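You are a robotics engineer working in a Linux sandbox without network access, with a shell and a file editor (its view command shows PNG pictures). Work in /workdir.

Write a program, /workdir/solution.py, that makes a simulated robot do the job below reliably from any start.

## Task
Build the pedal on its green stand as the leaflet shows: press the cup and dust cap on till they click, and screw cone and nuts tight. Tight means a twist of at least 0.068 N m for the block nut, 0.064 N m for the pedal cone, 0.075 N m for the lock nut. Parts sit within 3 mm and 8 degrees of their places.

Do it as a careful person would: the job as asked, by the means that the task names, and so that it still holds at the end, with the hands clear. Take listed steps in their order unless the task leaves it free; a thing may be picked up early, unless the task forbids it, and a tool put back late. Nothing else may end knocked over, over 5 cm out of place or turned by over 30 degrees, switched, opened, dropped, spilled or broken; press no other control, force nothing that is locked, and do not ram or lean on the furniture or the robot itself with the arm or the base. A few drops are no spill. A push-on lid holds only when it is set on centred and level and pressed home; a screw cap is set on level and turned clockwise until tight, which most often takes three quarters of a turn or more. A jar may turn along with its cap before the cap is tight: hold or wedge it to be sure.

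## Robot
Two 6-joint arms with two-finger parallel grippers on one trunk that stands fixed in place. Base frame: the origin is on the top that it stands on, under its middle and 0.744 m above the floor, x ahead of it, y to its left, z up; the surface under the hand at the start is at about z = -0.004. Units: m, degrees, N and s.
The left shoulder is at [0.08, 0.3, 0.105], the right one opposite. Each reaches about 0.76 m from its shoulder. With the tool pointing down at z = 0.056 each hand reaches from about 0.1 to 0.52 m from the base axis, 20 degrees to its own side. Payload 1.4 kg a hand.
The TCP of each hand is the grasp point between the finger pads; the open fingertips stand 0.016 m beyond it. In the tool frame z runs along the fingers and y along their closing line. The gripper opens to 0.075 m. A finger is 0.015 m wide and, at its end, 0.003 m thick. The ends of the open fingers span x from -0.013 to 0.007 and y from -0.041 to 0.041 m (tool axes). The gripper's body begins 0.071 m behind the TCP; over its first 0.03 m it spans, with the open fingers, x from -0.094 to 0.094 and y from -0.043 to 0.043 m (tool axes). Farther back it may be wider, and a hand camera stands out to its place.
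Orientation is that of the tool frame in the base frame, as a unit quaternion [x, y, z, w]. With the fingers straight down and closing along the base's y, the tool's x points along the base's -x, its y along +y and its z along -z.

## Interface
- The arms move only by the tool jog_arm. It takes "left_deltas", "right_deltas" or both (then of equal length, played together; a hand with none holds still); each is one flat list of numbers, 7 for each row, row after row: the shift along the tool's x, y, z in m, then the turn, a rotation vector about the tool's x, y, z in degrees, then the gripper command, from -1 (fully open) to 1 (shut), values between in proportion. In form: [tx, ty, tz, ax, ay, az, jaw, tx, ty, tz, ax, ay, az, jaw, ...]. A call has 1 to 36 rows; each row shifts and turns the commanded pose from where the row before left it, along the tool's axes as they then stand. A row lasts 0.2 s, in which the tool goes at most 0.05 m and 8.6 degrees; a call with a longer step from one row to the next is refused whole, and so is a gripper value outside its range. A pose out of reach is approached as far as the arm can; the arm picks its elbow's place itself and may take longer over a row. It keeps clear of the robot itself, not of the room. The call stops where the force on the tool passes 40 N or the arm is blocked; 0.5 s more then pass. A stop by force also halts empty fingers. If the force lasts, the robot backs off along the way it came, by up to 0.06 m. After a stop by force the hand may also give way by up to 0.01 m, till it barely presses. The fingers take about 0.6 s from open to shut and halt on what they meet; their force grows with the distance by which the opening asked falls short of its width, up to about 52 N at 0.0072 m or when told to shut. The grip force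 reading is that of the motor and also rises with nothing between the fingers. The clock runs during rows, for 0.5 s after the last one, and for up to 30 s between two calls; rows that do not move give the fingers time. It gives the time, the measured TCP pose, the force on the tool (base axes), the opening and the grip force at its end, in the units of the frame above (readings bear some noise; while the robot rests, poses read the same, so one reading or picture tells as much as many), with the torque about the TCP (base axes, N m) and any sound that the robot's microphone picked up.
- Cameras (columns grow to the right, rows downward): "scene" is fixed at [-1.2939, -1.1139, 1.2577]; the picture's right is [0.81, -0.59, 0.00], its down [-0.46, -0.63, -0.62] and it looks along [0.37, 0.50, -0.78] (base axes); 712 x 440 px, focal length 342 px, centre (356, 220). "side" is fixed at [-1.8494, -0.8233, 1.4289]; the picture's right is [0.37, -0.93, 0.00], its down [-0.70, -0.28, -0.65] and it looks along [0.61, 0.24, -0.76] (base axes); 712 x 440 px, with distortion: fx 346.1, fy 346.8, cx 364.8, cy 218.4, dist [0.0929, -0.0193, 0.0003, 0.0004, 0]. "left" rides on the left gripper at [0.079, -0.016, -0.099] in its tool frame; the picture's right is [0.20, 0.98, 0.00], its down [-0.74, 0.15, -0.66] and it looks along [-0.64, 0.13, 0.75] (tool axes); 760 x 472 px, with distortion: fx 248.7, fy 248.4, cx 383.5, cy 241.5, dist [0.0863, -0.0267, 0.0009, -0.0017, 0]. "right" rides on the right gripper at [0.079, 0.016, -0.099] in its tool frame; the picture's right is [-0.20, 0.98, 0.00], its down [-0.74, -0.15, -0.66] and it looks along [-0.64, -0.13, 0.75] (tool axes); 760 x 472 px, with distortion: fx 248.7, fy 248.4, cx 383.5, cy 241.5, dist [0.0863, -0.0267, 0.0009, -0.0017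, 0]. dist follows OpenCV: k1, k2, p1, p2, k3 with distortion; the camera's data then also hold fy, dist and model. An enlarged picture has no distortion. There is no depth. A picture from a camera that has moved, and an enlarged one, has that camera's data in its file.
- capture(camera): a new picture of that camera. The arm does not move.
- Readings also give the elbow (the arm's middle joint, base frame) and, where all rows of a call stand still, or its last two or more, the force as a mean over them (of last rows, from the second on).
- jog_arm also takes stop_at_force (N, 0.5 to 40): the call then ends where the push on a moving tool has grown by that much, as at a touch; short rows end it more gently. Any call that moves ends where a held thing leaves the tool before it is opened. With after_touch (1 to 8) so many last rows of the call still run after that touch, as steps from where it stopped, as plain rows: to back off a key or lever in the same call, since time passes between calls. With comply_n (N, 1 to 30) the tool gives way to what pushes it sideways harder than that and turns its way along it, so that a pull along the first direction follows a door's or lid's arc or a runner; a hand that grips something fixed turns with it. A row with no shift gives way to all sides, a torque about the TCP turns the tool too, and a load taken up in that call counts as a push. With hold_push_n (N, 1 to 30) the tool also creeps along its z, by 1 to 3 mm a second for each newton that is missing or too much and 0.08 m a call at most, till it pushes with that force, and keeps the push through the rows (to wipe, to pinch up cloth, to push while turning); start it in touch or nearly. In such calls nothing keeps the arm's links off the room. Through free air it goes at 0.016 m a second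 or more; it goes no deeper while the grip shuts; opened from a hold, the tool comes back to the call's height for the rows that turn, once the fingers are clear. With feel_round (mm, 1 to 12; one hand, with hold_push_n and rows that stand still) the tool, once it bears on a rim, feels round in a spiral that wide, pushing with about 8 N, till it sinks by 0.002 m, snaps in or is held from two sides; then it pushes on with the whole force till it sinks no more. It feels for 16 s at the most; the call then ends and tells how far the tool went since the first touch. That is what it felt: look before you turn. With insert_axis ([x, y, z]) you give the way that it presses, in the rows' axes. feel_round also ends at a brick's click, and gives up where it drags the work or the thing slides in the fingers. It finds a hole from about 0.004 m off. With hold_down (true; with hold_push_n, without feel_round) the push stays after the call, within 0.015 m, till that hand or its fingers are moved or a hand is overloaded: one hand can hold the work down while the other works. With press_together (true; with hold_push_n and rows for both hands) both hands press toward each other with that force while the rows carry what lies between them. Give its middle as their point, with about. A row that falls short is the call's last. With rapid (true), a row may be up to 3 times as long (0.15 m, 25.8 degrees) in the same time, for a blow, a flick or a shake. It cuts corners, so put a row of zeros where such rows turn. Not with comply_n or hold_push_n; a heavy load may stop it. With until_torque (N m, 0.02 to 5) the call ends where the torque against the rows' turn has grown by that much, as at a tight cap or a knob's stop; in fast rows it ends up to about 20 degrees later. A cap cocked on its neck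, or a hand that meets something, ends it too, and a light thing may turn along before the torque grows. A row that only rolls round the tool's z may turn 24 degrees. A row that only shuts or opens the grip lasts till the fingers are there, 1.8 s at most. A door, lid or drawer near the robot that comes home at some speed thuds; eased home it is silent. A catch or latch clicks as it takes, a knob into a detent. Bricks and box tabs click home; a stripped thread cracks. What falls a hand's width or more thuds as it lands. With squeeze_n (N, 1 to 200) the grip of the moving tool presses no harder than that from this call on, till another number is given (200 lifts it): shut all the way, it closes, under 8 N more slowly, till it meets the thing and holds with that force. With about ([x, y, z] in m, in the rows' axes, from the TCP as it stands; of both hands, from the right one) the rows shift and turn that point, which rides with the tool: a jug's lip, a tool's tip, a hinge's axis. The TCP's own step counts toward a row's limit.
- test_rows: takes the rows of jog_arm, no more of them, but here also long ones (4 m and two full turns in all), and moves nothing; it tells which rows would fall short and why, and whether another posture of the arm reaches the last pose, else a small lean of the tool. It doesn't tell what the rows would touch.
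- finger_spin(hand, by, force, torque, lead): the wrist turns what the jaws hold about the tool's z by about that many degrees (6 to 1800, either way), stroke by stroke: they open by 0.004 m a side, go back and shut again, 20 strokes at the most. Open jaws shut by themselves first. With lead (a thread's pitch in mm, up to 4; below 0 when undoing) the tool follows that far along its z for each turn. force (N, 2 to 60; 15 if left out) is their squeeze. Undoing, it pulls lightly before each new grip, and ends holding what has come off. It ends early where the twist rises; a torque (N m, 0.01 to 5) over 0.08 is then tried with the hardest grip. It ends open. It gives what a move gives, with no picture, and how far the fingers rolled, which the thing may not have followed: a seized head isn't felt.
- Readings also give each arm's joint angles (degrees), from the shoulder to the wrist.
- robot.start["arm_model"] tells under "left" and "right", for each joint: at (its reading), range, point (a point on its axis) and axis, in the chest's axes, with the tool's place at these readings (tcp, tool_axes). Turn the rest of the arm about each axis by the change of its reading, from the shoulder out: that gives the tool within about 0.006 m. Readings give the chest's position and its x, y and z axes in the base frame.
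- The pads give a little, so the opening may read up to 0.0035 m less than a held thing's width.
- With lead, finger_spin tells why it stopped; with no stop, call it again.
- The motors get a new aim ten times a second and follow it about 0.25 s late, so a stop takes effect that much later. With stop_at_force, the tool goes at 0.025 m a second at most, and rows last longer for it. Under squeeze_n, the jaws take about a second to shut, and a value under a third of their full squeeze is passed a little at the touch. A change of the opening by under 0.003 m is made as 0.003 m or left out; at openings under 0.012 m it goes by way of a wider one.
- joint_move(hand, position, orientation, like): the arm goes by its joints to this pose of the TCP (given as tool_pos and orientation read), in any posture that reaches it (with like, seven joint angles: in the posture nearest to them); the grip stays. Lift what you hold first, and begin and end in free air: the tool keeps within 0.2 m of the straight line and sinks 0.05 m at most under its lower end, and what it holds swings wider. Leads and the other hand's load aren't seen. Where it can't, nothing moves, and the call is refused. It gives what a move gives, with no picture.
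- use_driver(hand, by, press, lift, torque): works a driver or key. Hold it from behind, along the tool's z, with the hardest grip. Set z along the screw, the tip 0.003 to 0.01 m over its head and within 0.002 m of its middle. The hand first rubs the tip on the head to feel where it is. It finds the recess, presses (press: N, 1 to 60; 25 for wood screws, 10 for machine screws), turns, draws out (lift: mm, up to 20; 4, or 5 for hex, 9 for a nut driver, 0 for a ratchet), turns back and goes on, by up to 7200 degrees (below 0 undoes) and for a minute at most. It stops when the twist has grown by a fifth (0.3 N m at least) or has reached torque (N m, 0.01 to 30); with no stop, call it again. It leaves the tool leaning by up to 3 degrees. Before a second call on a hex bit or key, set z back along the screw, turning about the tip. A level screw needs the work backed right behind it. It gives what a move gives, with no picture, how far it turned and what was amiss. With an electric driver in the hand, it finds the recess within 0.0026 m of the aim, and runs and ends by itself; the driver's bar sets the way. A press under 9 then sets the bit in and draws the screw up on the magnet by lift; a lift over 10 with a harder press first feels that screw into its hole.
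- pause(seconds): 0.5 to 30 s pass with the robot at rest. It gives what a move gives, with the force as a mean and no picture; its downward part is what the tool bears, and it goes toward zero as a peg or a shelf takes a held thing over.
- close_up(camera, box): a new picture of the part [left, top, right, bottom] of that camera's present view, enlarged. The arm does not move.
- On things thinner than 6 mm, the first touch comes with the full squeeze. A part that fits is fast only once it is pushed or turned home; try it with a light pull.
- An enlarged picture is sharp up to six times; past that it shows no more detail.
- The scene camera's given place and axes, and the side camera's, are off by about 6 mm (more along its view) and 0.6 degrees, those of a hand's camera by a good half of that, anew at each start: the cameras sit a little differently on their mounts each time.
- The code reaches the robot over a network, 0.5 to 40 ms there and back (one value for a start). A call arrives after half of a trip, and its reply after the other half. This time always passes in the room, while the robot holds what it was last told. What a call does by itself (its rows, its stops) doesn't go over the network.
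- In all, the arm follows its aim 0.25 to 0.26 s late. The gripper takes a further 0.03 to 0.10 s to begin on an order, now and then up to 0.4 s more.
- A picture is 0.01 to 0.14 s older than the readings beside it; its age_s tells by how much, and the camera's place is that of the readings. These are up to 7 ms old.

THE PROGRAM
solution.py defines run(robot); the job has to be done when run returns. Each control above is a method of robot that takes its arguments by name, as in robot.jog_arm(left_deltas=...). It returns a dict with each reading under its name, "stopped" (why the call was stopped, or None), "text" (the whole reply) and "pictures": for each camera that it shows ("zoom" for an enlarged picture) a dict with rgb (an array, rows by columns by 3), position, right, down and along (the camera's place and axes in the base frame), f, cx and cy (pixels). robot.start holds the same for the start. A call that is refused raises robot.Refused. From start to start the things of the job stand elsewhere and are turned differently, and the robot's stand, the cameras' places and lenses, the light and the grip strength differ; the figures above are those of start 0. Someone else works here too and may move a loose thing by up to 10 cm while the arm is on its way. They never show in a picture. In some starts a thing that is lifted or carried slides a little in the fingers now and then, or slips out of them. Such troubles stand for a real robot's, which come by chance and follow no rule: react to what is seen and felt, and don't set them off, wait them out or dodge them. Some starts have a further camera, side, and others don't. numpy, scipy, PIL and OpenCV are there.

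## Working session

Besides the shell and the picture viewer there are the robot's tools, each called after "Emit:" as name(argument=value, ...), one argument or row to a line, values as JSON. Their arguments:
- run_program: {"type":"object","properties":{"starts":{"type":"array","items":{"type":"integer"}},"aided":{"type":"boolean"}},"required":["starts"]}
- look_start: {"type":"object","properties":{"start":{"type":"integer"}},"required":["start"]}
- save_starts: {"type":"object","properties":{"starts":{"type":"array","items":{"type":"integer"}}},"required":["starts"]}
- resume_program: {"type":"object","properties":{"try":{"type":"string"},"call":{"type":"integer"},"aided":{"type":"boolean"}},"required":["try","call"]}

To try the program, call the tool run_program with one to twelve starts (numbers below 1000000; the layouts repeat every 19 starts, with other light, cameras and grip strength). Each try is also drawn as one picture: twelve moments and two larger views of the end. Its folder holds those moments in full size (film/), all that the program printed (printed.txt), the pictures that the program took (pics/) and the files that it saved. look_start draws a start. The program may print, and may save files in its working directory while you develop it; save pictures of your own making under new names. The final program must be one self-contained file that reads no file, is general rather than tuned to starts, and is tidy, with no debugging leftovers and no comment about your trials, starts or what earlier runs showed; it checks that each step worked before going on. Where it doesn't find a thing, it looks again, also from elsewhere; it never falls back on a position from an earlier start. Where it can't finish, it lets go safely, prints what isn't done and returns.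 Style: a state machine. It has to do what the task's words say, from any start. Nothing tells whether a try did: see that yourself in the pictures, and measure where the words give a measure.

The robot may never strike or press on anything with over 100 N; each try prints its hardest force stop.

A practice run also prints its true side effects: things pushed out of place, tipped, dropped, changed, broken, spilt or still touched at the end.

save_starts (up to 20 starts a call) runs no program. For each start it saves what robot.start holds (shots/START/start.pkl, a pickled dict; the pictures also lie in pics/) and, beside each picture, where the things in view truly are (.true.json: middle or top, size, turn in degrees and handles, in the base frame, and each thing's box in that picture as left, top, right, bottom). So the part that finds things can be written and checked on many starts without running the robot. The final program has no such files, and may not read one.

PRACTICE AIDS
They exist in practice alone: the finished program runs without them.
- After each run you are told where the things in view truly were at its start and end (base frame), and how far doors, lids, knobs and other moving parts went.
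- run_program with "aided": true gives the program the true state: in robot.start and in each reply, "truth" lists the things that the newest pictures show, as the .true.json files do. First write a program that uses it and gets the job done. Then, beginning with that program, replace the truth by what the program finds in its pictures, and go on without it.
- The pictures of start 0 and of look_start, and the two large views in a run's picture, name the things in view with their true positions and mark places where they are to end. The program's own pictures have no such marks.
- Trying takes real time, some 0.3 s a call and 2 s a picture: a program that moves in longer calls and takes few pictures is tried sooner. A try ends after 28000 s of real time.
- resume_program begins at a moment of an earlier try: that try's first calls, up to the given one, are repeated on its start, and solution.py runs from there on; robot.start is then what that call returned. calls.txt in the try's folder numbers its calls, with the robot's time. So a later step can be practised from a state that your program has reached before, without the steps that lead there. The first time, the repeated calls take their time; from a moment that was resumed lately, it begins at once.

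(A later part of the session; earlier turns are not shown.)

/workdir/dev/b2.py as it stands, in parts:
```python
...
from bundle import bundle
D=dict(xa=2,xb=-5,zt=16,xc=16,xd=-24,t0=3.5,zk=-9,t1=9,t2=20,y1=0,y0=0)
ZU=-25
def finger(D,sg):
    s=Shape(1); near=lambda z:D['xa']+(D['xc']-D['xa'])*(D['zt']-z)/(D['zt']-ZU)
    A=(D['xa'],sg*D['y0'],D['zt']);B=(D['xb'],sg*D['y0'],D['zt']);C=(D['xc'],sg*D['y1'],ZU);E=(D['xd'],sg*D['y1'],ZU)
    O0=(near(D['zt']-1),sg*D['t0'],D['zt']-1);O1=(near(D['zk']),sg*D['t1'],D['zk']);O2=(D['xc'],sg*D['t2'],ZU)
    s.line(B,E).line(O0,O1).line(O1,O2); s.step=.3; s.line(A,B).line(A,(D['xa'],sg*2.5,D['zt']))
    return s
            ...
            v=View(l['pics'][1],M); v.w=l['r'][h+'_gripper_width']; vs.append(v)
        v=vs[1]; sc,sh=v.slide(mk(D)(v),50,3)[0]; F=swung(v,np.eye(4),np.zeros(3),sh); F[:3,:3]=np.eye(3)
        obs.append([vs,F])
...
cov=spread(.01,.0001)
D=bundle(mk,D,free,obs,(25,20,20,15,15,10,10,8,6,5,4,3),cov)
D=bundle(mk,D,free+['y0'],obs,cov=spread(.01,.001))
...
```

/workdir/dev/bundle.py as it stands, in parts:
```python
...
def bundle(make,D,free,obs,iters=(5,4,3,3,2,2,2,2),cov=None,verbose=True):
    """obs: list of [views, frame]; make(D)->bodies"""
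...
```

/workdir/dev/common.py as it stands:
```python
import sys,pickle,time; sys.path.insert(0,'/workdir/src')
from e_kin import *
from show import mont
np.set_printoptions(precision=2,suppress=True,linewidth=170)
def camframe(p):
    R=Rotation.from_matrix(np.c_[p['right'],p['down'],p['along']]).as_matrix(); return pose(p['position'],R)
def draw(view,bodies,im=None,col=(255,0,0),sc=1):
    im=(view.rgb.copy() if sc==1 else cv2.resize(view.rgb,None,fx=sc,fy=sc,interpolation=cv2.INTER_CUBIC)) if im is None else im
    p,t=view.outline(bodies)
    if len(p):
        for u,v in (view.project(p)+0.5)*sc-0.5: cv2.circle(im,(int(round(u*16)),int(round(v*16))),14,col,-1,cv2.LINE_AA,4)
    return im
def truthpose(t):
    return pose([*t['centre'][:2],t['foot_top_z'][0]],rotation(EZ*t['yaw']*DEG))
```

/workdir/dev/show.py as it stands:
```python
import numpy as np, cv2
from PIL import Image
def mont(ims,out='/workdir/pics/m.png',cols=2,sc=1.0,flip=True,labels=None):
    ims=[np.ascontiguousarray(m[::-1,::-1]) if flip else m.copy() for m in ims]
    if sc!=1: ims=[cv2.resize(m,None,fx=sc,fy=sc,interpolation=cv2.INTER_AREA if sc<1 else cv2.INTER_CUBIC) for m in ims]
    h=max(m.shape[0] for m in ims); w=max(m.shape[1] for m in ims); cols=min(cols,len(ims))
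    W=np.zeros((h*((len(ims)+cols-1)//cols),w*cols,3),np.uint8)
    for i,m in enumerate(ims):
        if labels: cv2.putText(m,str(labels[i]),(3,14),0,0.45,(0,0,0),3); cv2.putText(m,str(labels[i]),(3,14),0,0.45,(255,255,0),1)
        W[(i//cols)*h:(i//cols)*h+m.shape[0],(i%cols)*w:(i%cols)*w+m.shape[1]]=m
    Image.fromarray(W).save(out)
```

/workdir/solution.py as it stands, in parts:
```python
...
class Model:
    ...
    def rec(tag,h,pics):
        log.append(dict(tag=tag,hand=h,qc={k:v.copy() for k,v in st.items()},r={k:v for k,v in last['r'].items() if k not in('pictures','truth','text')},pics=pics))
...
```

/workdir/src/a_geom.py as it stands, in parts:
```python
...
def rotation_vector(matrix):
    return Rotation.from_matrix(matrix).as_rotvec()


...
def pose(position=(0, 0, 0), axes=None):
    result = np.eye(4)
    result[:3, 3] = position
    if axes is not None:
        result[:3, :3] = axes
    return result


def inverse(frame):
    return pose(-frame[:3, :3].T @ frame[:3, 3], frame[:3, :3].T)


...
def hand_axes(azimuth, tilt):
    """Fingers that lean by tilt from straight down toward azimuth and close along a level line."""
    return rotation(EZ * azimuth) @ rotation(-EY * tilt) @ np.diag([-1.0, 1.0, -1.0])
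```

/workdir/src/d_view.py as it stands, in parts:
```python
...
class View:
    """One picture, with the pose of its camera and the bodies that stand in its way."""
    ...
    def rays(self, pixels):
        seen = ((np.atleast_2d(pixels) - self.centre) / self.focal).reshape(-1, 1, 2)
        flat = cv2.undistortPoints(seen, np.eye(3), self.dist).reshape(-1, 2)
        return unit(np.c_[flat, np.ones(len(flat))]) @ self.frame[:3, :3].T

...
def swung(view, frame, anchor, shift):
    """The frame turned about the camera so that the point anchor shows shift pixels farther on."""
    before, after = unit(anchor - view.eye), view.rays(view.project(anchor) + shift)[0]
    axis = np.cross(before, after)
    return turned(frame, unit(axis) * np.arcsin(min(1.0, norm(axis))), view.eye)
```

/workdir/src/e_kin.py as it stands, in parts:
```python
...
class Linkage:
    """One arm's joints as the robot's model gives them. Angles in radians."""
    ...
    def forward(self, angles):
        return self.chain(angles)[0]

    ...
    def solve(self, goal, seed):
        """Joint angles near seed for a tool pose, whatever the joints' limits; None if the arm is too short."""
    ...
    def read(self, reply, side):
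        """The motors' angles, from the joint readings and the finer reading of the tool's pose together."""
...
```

View /workdir/pics/m.png

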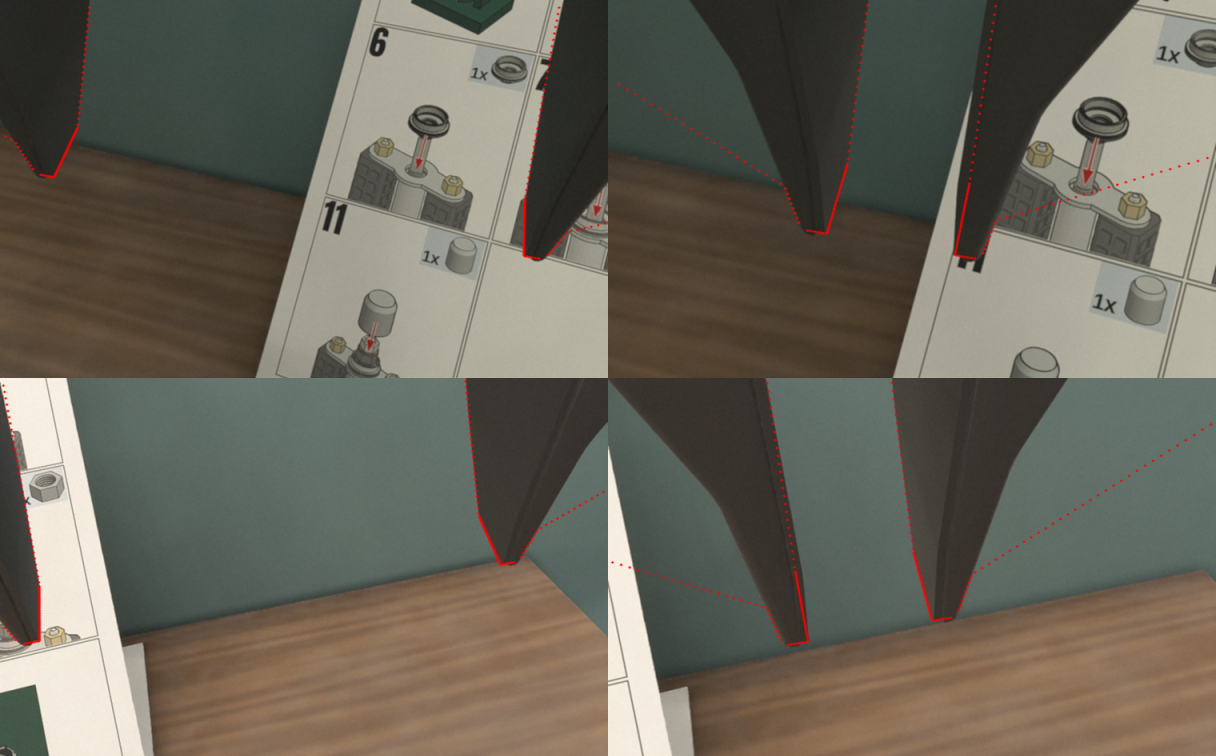

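```bash
cd /workdir/dev; python3 - <<'E'
from common import *
L=[l for l in pickle.load(open(f'../runs/005_start6/log.pkl','rb'))['log'] if l['tag']=='jaw']
def tri(v,a,b):
    # mirror pair: same x,z ; returns for distance between them unknown -> use inner tips only
    return v.rays(np.array([759,472])-np.array([a,b],float))
for l,tips,inner,outer in((L[1],[(160,275),(550,345)],[(191,190),(212,0)],[((133,270),(580,347)),((32,75),(680,183))]),(L[5],[(520,269),(138,332)],[(488,189),(465,0),(577,0)],[((544,267),(112,333)),((622,92),(5,165))])):
    h=l['hand'];T=pose(l['r'][h+'_tool_pos'],Rotation.from_quat(l['r'][h+'_orientation']).as_matrix()); M=inverse(T)@camframe(l['pics'][1]); v=View(l['pics'][1],M); w=l['r'][h+'_gripper_width']
    def pair(a,b):
        r=tri(v,a,b); return r/np.hypot(r[:,0],r[:,2])[:,None]
    r=pair(*tips); t=w/abs(r[0,1]-r[1,1]); tip=r*t; cy=-tip[:,1].mean(); print(h,'tip rel cam',tip/MM,'cam y',cy/MM)
    for p in inner:
        r=tri(v,p,p)[0]; print('  inner',(r*tip[0,1]/r[1]-tip[0])/MM)
    for a,b in outer:
        r=pair(a,b); t=-2*cy/(r[0,1]+r[1,1]); print('  outer',(r[0]*t-tip[0])/MM, 'if x same',(r[0]*tip[0,0]/r[0,0]-tip[0])/MM,(r[1]*tip[1,0]/r[1,0]-tip[1])/MM)
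E
```

```text
left tip rel cam [[-71.01  35.13 109.23]
 [-70.81  -2.77 109.36]] cam y -16.176707106883704
  inner [-10.61   0.    -0.15]
  inner [-23.07   0.   -15.1 ]
  outer [-0.05  2.75  0.02] if x same [ 0.    2.72 -0.06] [ 0.   -2.73 -0.53]
  outer [  0.82   7.43 -27.44] if x same [  0.     7.92 -26.48] [  0.    -7.58 -25.91]
right tip rel cam [[-74.19 -31.65 109.62]
 [-74.38   6.25 109.49]] cam y 12.702357315530973
  inner [-11.68   0.     1.45]
  inner [-24.84   0.   -13.71]
  inner [  3.05   0.   -39.05]
  outer [ 0.21 -2.43  0.06] if x same [ 0.   -2.52  0.37] [ 0.    2.4  -0.57]
  outer [ -2.    -7.97 -21.86] if x same [  0.    -6.93 -24.16] [  0.     7.38 -26.53]
```

```bash
cd /workdir/dev; python3 - <<'E'
s=open('b2.py').read()
s=s.replace("D=dict(xa=2,xb=-5,zt=16,xc=16,xd=-24,t0=3.5,zk=-9,t1=9,t2=20,y1=0,y0=0)","D=dict(xa=6.5,xb=-4.5,zt=12,zb=12,xc=9,xd=-35.5,t0=2.9,zk=-14,t1=7.6,t2=14,y1=0,y0=0)")
s=s.replace("B=(D['xb'],sg*D['y0'],D['zt'])","B=(D['xb'],sg*D['y0'],D['zb'])")
s=s.replace("D=bundle(mk,D,free,obs,(25,20,20,15,15,10,10,8,6,5,4,3),cov)","D=bundle(mk,D,['t2'],obs,(25,20,20,15,15,10,10,8,6,5,4,3),cov)\nD=bundle(mk,D,free,obs,(8,6,5,4,3),cov)")
s=s.replace("F=swung(v,np.eye(4),np.zeros(3),sh); F[:3,:3]=np.eye(3)","F=swung(v,np.eye(4),np.array([0,0,.012]),sh); F[:3,:3]=np.eye(3)")
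open('b2.py','w').write(s)
E
python3 b2.py
```

```text
score 0.602 t2=9.79
score 0.749 xb=-4.36 zb=11.89 xc=7.67 xd=-36.34 t0=3.15 zk=-15.32 t1=7.47 t2=11.23 y1=0.19
score 0.779 xb=-4.27 zb=12.01 xc=7.43 xd=-37.92 t0=3.15 zk=-15.29 t1=7.58 t2=11.48 y1=0.27 y0=0.01
[ 0.48 -0.02  1.87 -0.12 -0.13  0.38]
[ 0.17  0.57 -6.23  0.08  0.1  -0.05]
[-1.4   0.51  1.17  0.4  -0.02  0.13]
[ 3.78 -3.1  -1.    0.29 -0.19 -0.26]
```

View /workdir/pics/m.png

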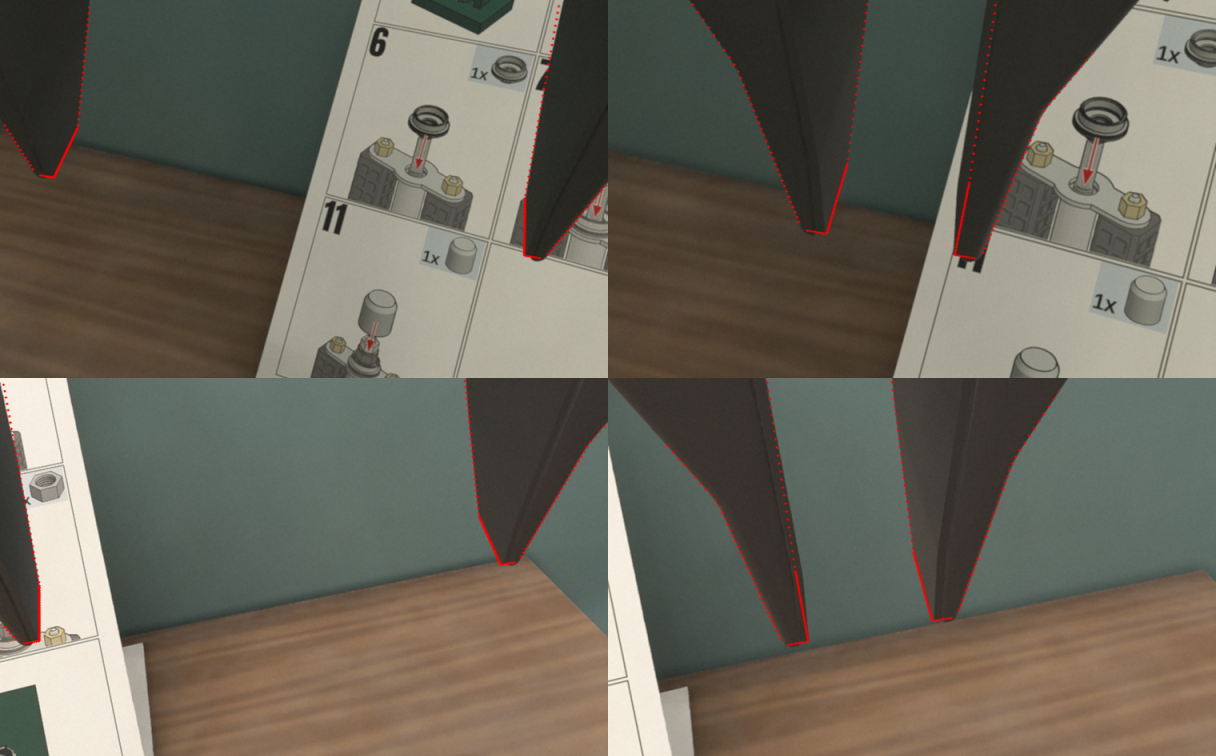

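```bash
cd /workdir
cat > dev/build.py <<'E'
import glob,re,sys
out=''
for f in sorted(glob.glob('/workdir/src/[0-9a-z]*.py')):
    s=re.sub(r'^from [a-z]_\w+ import \*\n','',open(f).read(),flags=re.M).strip('\n')
    out+=s+('\n' if f.endswith('0_head.py') else '\n\n\n')
for n in sys.argv[1:]: out+=(open(f'/workdir/dev/{n}.py').read() if '=' not in n else n+'\n')+'\n'
open('/workdir/solution.py','w').write(out.rstrip('\n')+'\n')
compile(out,'solution.py','exec')
E
cat > dev/exp3.py <<'E'
import pickle
def run(robot):
    rng=np.random.default_rng(1); H=('left','right'); K={h:Linkage(robot.start,h) for h in H}; cmd={}; q0={}; q={}; log=[]
    for h,y in zip(H,(.3,-.3)):
        T=pose([.33,y*1.1,.2],hand_axes(0,30*DEG)); cmd[h]=T; q0[h]=K[h].solve(T,K[h].rest)
        r=robot.joint_move(hand=h,position=T[:3,3].tolist(),orientation=Rotation.from_matrix(T[:3,:3]).as_quat().tolist())
    lag=np.array([.45,.6,.7,1.0,.85,.85])*DEG
    for it in range(200):
        args={}; rec={}
        for h in H:
            q[h]=K[h].read(r,h)
            sg=np.where(np.abs(q[h]-q0[h])>2*DEG,-np.sign(q[h]-q0[h]),rng.choice([-1,1],6)); on=rng.random(6)<.65
            dq=rng.uniform(-.2,1.0,6)*DEG*(1 if it%5 else 3); kick=rng.choice([0,.4,.8])*DEG
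            qc=q[h]+on*sg*(dq+lag); rows=[]
            for x in(qc+on*sg*kick,qc):
                T=K[h].forward(x); d=inverse(cmd[h])@T; cmd[h]=T; rows+=[*d[:3,3].tolist(),*(rotation_vector(d[:3,:3])/DEG).tolist(),-1]
            args[h+'_deltas']=rows; rec[h]=(q[h],qc,kick)
        r=robot.jog_arm(**args)
        for h in H: log.append((h,*rec[h],K[h].read(r,h),r[h+'_wrist_force']+r[h+'_ft_torque']))
    pickle.dump(log,open('log.pkl','wb'))
E
python3 dev/build.py exp3
```

```text
(no output)
```

Emit:
run_program(
  starts=[7,14,22,2],
  aided=true,
)

```text
start 7: the program crashed; ended at 184 s after 193 calls; force stops 0; side effects: none; picture: runs/006_start7/film.png
truly, at the start (base frame, m): chrome barrel middle [0.426, 0.172, 0.049], turned -122.0 degrees; tread block middle [0.261, 0.186, 0.049], turned 52.0 degrees; tread block middle [0.524, 0.282, 0.049], turned 127.0 degrees; end plate middle [0.363, 0.252, 0.019], turned -122.0 degrees; ball cage middle [0.277, -0.071, 0.019], turned -122.0 degrees; block nut middle [0.431, 0.315, 0.018], turned -122.0 degrees; block nut middle [0.389, 0.341, 0.018], turned -122.0 degrees; pedal cup middle [0.361, -0.009, 0.015], turned -24.0 degrees; pedal cone middle [0.245, -0.122, 0.018], turned -122.0 degrees; pedal stand middle [0.323, 0.1, 0.091], turned -122.0 degrees; rubber-block footpedal board middle [0.323, 0.1, 0.009], turned -122.0 degrees; green work shorts middle [0.615, 0.527, 0.03], its own corners (two of the hem, then the upper outer ends) [[0.647, 0.56, -0.002], [0.533, 0.62, -0.002], [0.479, 0.531, 0.002], [0.592, 0.431, -0.001]], the middle of its top edge [0.54, 0.549, -0.002], 18% lying open; leaflet middle [0.531, -0.046, 0.129], turned -119.0 degrees; nose spring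 middle [0.197, -0.21, -0.259], turned -122.0 degrees; reflector bracket middle [0.241, 0.221, -0.259], turned 148.0 degrees; saddle top middle [0.325, 0.104, -0.204], turned -122.0 degrees
truly, at the end (base frame, m): chrome barrel middle [0.426, 0.172, 0.049], turned -122.0 degrees; tread block middle [0.261, 0.186, 0.049], turned 52.0 degrees; tread block middle [0.524, 0.282, 0.049], turned 127.0 degrees; end plate middle [0.363, 0.252, 0.019], turned -122.0 degrees; block nut middle [0.431, 0.315, 0.018], turned -122.0 degrees; block nut middle [0.389, 0.341, 0.018], turned -122.0 degrees; pedal cup middle [0.361, -0.009, 0.015], turned -24.0 degrees; pedal stand middle [0.323, 0.1, 0.091], turned -122.0 degrees; rubber-block footpedal board middle [0.323, 0.1, 0.009], turned -122.0 degrees; leaflet middle [0.531, -0.046, 0.129], turned -119.0 degrees; green work shorts middle [0.615, 0.527, 0.03], its own corners (two of the hem, then the upper outer ends) [[0.647, 0.56, -0.002], [0.533, 0.62, -0.002], [0.479, 0.531, 0.002], [0.592, 0.431, -0.001]], the middle of its top edge [0.54, 0.549, -0.002], 18% lying open
Traceback (most recent call last):
  File "solution.py", line 455, in run
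    r=robot.jog_arm(**args)
Refused: row 1 steps farther than a row can; nothing moved

start 14: the program crashed; ended at 108 s after 113 calls; force stops 0; side effects: none; picture: runs/006_start14/film.png
truly, at the start (base frame, m): chrome barrel middle [0.479, 0.146, 0.049], turned -143.0 degrees; tread block middle [0.269, 0.153, 0.049], turned 163.0 degrees; tread block middle [0.633, 0.121, 0.011], turned 30.0 degrees; end plate middle [0.45, 0.243, 0.02], turned -143.0 degrees; block nut middle [0.537, 0.277, 0.019], turned -143.0 degrees; block nut middle [0.507, 0.317, 0.019], turned -143.0 degrees; pedal stand middle [0.357, 0.117, 0.092], turned -143.0 degrees; rubber-block footpedal board middle [0.357, 0.117, 0.01], turned -143.0 degrees; leaflet middle [0.519, -0.096, 0.13], turned -141.0 degrees; green work shorts middle [0.785, 0.406, 0.031], its own corners (two of the hem, then the upper outer ends) [[0.828, 0.425, -0.001], [0.743, 0.523, -0.001], [0.66, 0.46, 0.003], [0.729, 0.326, 0.0]], the middle of its top edge [0.724, 0.454, -0.001], 18% lying open; sprung saddle board middle [0.345, 0.133, -0.277], turned -143.0 degrees
truly, at the end (base frame, m): chrome barrel middle [0.479, 0.146, 0.049], turned -143.0 degrees; tread block middle [0.269, 0.153, 0.049], turned 163.0 degrees; tread block middle [0.633, 0.121, 0.011], turned 30.0 degrees; end plate middle [0.45, 0.243, 0.02], turned -143.0 degrees; block nut middle [0.537, 0.277, 0.019], turned -143.0 degrees; block nut middle [0.507, 0.317, 0.019], turned -143.0 degrees; dust cap middle [0.256, -0.121, 0.01], turned 26.0 degrees; pedal stand middle [0.357, 0.117, 0.092], turned -143.0 degrees; rubber-block footpedal board middle [0.357, 0.117, 0.01], turned -143.0 degrees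; leaflet middle [0.519, -0.096, 0.13], turned -141.0 degrees
Traceback (most recent call last):
  File "solution.py", line 455, in run
    r=robot.jog_arm(**args)
Refused: row 1 steps farther than a row can; nothing moved

start 22: the program crashed; ended at 120 s after 128 calls; force stops 0; side effects: none; picture: runs/006_start22/film.png
truly, at the start (base frame, m): chrome barrel middle [0.38, 0.237, 0.044], turned -84.0 degrees; tread block middle [0.397, 0.283, 0.044], turned -32.0 degrees; tread block middle [0.239, 0.413, 0.032], turned 178.0 degrees; end plate middle [0.282, 0.262, 0.014], turned -84.0 degrees; ball cage middle [0.409, -0.046, 0.014], turned -84.0 degrees; block nut middle [0.297, 0.355, 0.014], turned -84.0 degrees; pedal cup middle [0.435, 0.062, 0.011], turned 106.0 degrees; pedal cone middle [0.415, -0.106, 0.014], turned -84.0 degrees; dust cap middle [0.529, -0.087, 0.005], turned 173.0 degrees; pedal stand middle [0.342, 0.118, 0.087], turned -84.0 degrees; rubber-block footpedal board middle [0.342, 0.118, 0.005], turned -84.0 degrees; leaflet middle [0.632, 0.047, 0.125], turned -87.0 degrees; green work shorts middle [0.315, 0.634, 0.026], its own corners (two of the hem, then the upper outer ends) [[0.32, 0.68, -0.007], [0.192, 0.658, -0.007], [0.204, 0.555, -0.002], [0.354, 0.544, -0.006]], the middle of its top edge [0.242, 0.606, -0.007], 18% lying open
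truly, at the end (base frame, m): chrome barrel middle [0.38, 0.237, 0.044], turned -84.0 degrees; tread block middle [0.397, 0.283, 0.044], turned -32.0 degrees; tread block middle [0.239, 0.413, 0.032], turned 178.0 degrees; ball cage middle [0.409, -0.046, 0.014], turned -84.0 degrees; block nut middle [0.297, 0.355, 0.014], turned -84.0 degrees; pedal cup middle [0.435, 0.062, 0.011], turned 106.0 degrees; pedal cone middle [0.415, -0.106, 0.014], turned -84.0 degrees; dust cap middle [0.529, -0.087, 0.005], turned 173.0 degrees; pedal stand middle [0.342, 0.118, 0.087], turned -84.0 degrees; rubber-block footpedal board middle [0.342, 0.118, 0.005], turned -84.0 degrees; green work shorts middle [0.315, 0.634, 0.026], its own corners (two of the hem, then the upper outer ends) [[0.32, 0.68, -0.007], [0.192, 0.658, -0.007], [0.204, 0.555, -0.002], [0.354, 0.544, -0.006]], the middle of its top edge [0.242, 0.606, -0.007], 18% lying open; leaflet middle [0.632, 0.047, 0.125], turned -87.0 degrees
Traceback (most recent call last):
  File "solution.py", line 455, in run
    r=robot.jog_arm(**args)
Refused: row 1 steps farther than a row can; nothing moved

start 2: the program crashed; ended at 118 s after 128 calls; force stops 0; side effects: none; picture: runs/006_start2/film.png
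truly, at the start (base frame, m): chrome barrel middle [0.444, 0.179, 0.042], turned -129.0 degrees; tread block middle [0.271, 0.16, 0.042], turned 14.0 degrees; tread block middle [0.548, 0.23, 0.042], turned 169.0 degrees; end plate middle [0.392, 0.265, 0.013], turned -129.0 degrees; ball cage middle [0.267, -0.044, 0.012], turned -129.0 degrees; block nut middle [0.467, 0.32, 0.012], turned -129.0 degrees; block nut middle [0.428, 0.351, 0.012], turned -129.0 degrees; pedal cup middle [0.34, 0.012, 0.009], turned -109.0 degrees; dust cap middle [0.065, -0.055, 0.003], turned -95.0 degrees; pedal stand middle [0.333, 0.12, 0.085], turned -129.0 degrees; rubber-block footpedal board middle [0.333, 0.12, 0.003], turned -129.0 degrees; leaflet middle [0.54, -0.08, 0.123], turned -125.0 degrees; green work shorts middle [0.675, 0.508, 0.024], its own corners (two of the hem, then the upper outer ends) [[0.712, 0.537, -0.008], [0.605, 0.61, -0.008], [0.54, 0.528, -0.004], [0.64, 0.416, -0.008]], the middle of its top edge [0.603, 0.539, -0.008], 18% lying open; nose spring middle [0.171, -0.173, -0.266], turned -129.0 degrees; sprung saddle board middle [0.318, 0.132, -0.284], turned -129.0 degrees
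truly, at the end (base frame, m): chrome barrel middle [0.444, 0.179, 0.042], turned -129.0 degrees; tread block middle [0.271, 0.16, 0.042], turned 14.0 degrees; tread block middle [0.548, 0.23, 0.042], turned 169.0 degrees; end plate middle [0.392, 0.265, 0.013], turned -129.0 degrees; block nut middle [0.467, 0.32, 0.012], turned -129.0 degrees; block nut middle [0.428, 0.351, 0.012], turned -129.0 degrees; dust cap middle [0.065, -0.055, 0.003], turned -95.0 degrees; pedal stand middle [0.333, 0.12, 0.085], turned -129.0 degrees; rubber-block footpedal board middle [0.333, 0.12, 0.003], turned -129.0 degrees; leaflet middle [0.54, -0.08, 0.123], turned -125.0 degrees; green work shorts middle [0.675, 0.508, 0.024], its own corners (two of the hem, then the upper outer ends) [[0.712, 0.537, -0.008], [0.605, 0.61, -0.008], [0.54, 0.528, -0.004], [0.64, 0.416, -0.008]], the middle of its top edge [0.603, 0.539, -0.008], 18% lying open
Traceback (most recent call last):
  File "solution.py", line 455, in run
    r=robot.jog_arm(**args)
Refused: row 1 steps farther than a row can; nothing moved
```

```bash
cd /workdir/dev; cat > an5.py <<'E'
from common import *
import glob
for f in sorted(glob.glob('../runs/006_*/log.pkl')):
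    L=pickle.load(open(f,'rb')); print(f)
    for h in('left','right'):
        u=np.array([l[2]-l[1] for l in L if l[0]==h])/DEG; m=np.array([l[4]-l[1] for l in L if l[0]==h])/DEG; k=np.array([l[3] for l in L if l[0]==h])/DEG
        print(' ',h,' | '.join('%.2f %.2f s%.2f'%(np.mean((u-m)[(m[:,j]>.3)&(k==0),j]),np.mean((u-m)[(m[:,j]<-.3)&(k==0),j]),np.std((u-m)[(m[:,j]>.3)&(k==0),j])) for j in range(6)))
u=np.array([l[2]-l[1] for l in L])/DEG; m=np.array([l[4]-l[1] for l in L])/DEG; k=np.array([l[3] for l in L])/DEG
m=m*np.sign(u); u=np.abs(u)-[.45,.6,.7,1.0,.85,.85]
for j in range(5):
  for kk in(0,.4,.8):
    print(j,kk,' '.join('%5.2f+-%.2f'%(np.mean(x),np.std(x)) if len(x) else '      -    ' for a,b in((-.2,0),(0,.2),(.2,.4),(.4,.6),(.6,.8),(.8,1),(1,3)) for x in[(m-u)[(abs(k-kk)<.1)&(u[:,j]>a)&(u[:,j]<b),j]]))
E
python3 an5.py 2>/dev/null
```

```text
(no output)
```

```bash
cd /workdir; sed -i 's/(1 if it%5 else 3)/(1 if it%5 else 1.8)/; s/for x in(qc+on\*sg\*kick,qc):/for x in(q[h],qc+on*sg*kick,qc):/' dev/exp3.py; sed -i 's/        r=robot.jog_arm(\*\*args)/        pickle.dump(log,open("log.pkl","wb")); r=robot.jog_arm(**args)/' dev/exp3.py; python3 dev/build.py exp3; sed -i 's/006_/007_/' dev/an5.py
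```

```text
(no output)
```

Emit:
run_program(
  starts=[7,2],
  aided=true,
)

```text
start 7: the program ran to its end; ended at 233 s after 202 calls; force stops 0; side effects: none; picture: runs/007_start7/film.png
truly, at the start (base frame, m): chrome barrel middle [0.426, 0.172, 0.049], turned -122.0 degrees; tread block middle [0.261, 0.186, 0.049], turned 52.0 degrees; tread block middle [0.524, 0.282, 0.049], turned 127.0 degrees; end plate middle [0.363, 0.252, 0.019], turned -122.0 degrees; ball cage middle [0.277, -0.071, 0.019], turned -122.0 degrees; block nut middle [0.431, 0.315, 0.018], turned -122.0 degrees; block nut middle [0.389, 0.341, 0.018], turned -122.0 degrees; pedal cup middle [0.361, -0.009, 0.015], turned -24.0 degrees; pedal cone middle [0.245, -0.122, 0.018], turned -122.0 degrees; pedal stand middle [0.323, 0.1, 0.091], turned -122.0 degrees; rubber-block footpedal board middle [0.323, 0.1, 0.009], turned -122.0 degrees; green work shorts middle [0.615, 0.527, 0.03], its own corners (two of the hem, then the upper outer ends) [[0.647, 0.56, -0.002], [0.533, 0.62, -0.002], [0.479, 0.531, 0.002], [0.592, 0.431, -0.001]], the middle of its top edge [0.54, 0.549, -0.002], 18% lying open; leaflet middle [0.531, -0.046, 0.129], turned -119.0 degrees; nose spring middle [0.197, -0.21, -0.259], turned -122.0 degrees; reflector bracket middle [0.241, 0.221, -0.259], turned 148.0 degrees; saddle top middle [0.325, 0.104, -0.204], turned -122.0 degrees
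truly, at the end (base frame, m): chrome barrel middle [0.426, 0.172, 0.049], turned -122.0 degrees; tread block middle [0.261, 0.186, 0.049], turned 52.0 degrees; tread block middle [0.524, 0.282, 0.049], turned 127.0 degrees; end plate middle [0.363, 0.252, 0.019], turned -122.0 degrees; block nut middle [0.431, 0.315, 0.018], turned -122.0 degrees; block nut middle [0.389, 0.341, 0.018], turned -122.0 degrees; pedal stand middle [0.323, 0.1, 0.091], turned -122.0 degrees; rubber-block footpedal board middle [0.323, 0.1, 0.009], turned -122.0 degrees; leaflet middle [0.531, -0.046, 0.129], turned -119.0 degrees; green work shorts middle [0.615, 0.527, 0.03], its own corners (two of the hem, then the upper outer ends) [[0.647, 0.56, -0.002], [0.533, 0.62, -0.002], [0.479, 0.531, 0.002], [0.592, 0.431, -0.001]], the middle of its top edge [0.54, 0.549, -0.002], 18% lying open

start 2: the program ran to its end; ended at 229 s after 202 calls; force stops 0; side effects: none; picture: runs/007_start2/film.png
truly, at the start (base frame, m): chrome barrel middle [0.444, 0.179, 0.042], turned -129.0 degrees; tread block middle [0.271, 0.16, 0.042], turned 14.0 degrees; tread block middle [0.548, 0.23, 0.042], turned 169.0 degrees; end plate middle [0.392, 0.265, 0.013], turned -129.0 degrees; ball cage middle [0.267, -0.044, 0.012], turned -129.0 degrees; block nut middle [0.467, 0.32, 0.012], turned -129.0 degrees; block nut middle [0.428, 0.351, 0.012], turned -129.0 degrees; pedal cup middle [0.34, 0.012, 0.009], turned -109.0 degrees; dust cap middle [0.065, -0.055, 0.003], turned -95.0 degrees; pedal stand middle [0.333, 0.12, 0.085], turned -129.0 degrees; rubber-block footpedal board middle [0.333, 0.12, 0.003], turned -129.0 degrees; leaflet middle [0.54,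 -0.08, 0.123], turned -125.0 degrees; green work shorts middle [0.675, 0.508, 0.024], its own corners (two of the hem, then the upper outer ends) [[0.712, 0.537, -0.008], [0.605, 0.61, -0.008], [0.54, 0.528, -0.004], [0.64, 0.416, -0.008]], the middle of its top edge [0.603, 0.539, -0.008], 18% lying open; nose spring middle [0.171, -0.173, -0.266], turned -129.0 degrees; sprung saddle board middle [0.318, 0.132, -0.284], turned -129.0 degrees
truly, at the end (base frame, m): chrome barrel middle [0.444, 0.179, 0.042], turned -129.0 degrees; tread block middle [0.271, 0.16, 0.042], turned 14.0 degrees; tread block middle [0.548, 0.23, 0.042], turned 169.0 degrees; end plate middle [0.392, 0.265, 0.013], turned -129.0 degrees; block nut middle [0.467, 0.32, 0.012], turned -129.0 degrees; block nut middle [0.428, 0.351, 0.012], turned -129.0 degrees; dust cap middle [0.065, -0.055, 0.003], turned -95.0 degrees; pedal stand middle [0.333, 0.12, 0.085], turned -129.0 degrees; rubber-block footpedal board middle [0.333, 0.12, 0.003], turned -129.0 degrees; leaflet middle [0.54, -0.08, 0.123], turned -125.0 degrees; green work shorts middle [0.675, 0.508, 0.024], its own corners (two of the hem, then the upper outer ends) [[0.712, 0.537, -0.008], [0.605, 0.61, -0.008], [0.54, 0.528, -0.004], [0.64, 0.416, -0.008]], the middle of its top edge [0.603, 0.539, -0.008], 18% lying open
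```

```bash
cd /workdir/dev; python3 an5.py 2>/dev/null
```

```text
../runs/007_start2/log.pkl
  left 0.30 -0.49 s0.21 | 0.44 -0.77 s0.20 | 0.63 -1.08 s0.15 | 0.76 -0.75 s0.17 | 0.43 -0.64 s0.21 | 0.51 -0.72 s0.25
  right 0.42 -0.33 s0.12 | 0.36 -0.85 s0.16 | 0.58 -0.66 s0.69 | 0.71 -1.09 s0.18 | 0.54 -0.67 s0.09 | 0.59 -0.49 s0.10
../runs/007_start7/log.pkl
  left 0.40 -0.24 s0.18 | 0.43 -0.80 s0.18 | 0.90 -0.84 s0.24 | 0.80 -1.12 s0.14 | 0.67 -0.71 s0.14 | 0.56 -0.51 s0.12
  right 0.57 -0.10 s0.15 | 0.72 -0.73 s0.20 | 0.48 -0.96 s0.61 | 0.85 -0.83 s0.20 | 0.87 -0.60 s0.10 | 0.83 -0.49 s0.13
0 0  0.25+-0.11  0.20+-0.16  0.12+-0.20 -0.00+-0.13 -0.09+-0.19  0.01+-0.32  0.16+-0.21
0 0.4  0.19+-0.10  0.19+-0.08  0.15+-0.16  0.08+-0.20  0.10+-0.23  0.08+-0.24  0.07+-0.24
0 0.8  0.27+-0.21  0.29+-0.20  0.19+-0.18  0.31+-0.27  0.39+-0.26  0.37+-0.19  0.24+-0.27
1 0  0.16+-0.14 -0.03+-0.09 -0.03+-0.22 -0.17+-0.18 -0.15+-0.26 -0.18+-0.29 -0.13+-0.24
1 0.4  0.23+-0.09  0.14+-0.20  0.00+-0.16  0.04+-0.25  0.03+-0.24  0.06+-0.25  0.13+-0.27
1 0.8  0.33+-0.18  0.27+-0.26  0.17+-0.21  0.24+-0.21  0.28+-0.12  0.25+-0.33  0.22+-0.20
2 0  0.12+-0.10 -0.07+-0.09 -0.30+-0.11 -0.25+-0.17 -0.31+-0.30 -0.23+-0.36 -0.20+-0.19
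2 0.4  0.11+-0.10 -0.07+-0.08 -0.14+-0.22 -0.21+-0.19 -0.22+-0.21 -0.22+-0.30 -0.39+-0.37
2 0.8  0.19+-0.07 -0.02+-0.10 -0.05+-0.30 -0.04+-0.23 -0.05+-0.24 -0.17+-0.29 -0.22+-0.28
3 0  0.29+-0.41  0.11+-0.10  0.15+-0.16  0.05+-0.15  0.04+-0.19 -0.07+-0.17  0.09+-0.27
3 0.4  0.24+-0.12  0.16+-0.16  0.16+-0.19  0.25+-0.19  0.10+-0.25  0.18+-0.26  0.19+-0.18
3 0.8  0.46+-0.12  0.24+-0.09  0.33+-0.15  0.32+-0.11  0.25+-0.17  0.19+-0.17  0.24+-0.18
4 0  0.26+-0.13  0.25+-0.16  0.06+-0.11  0.09+-0.14  0.28+-0.16  0.07+-0.19  0.06+-0.12
4 0.4  0.38+-0.14  0.34+-0.09  0.29+-0.20  0.23+-0.18  0.33+-0.17  0.15+-0.14  0.15+-0.09
4 0.8  0.43+-0.13  0.46+-0.16  0.44+-0.14  0.42+-0.13  0.30+-0.13  0.33+-0.13  0.30+-0.09
```

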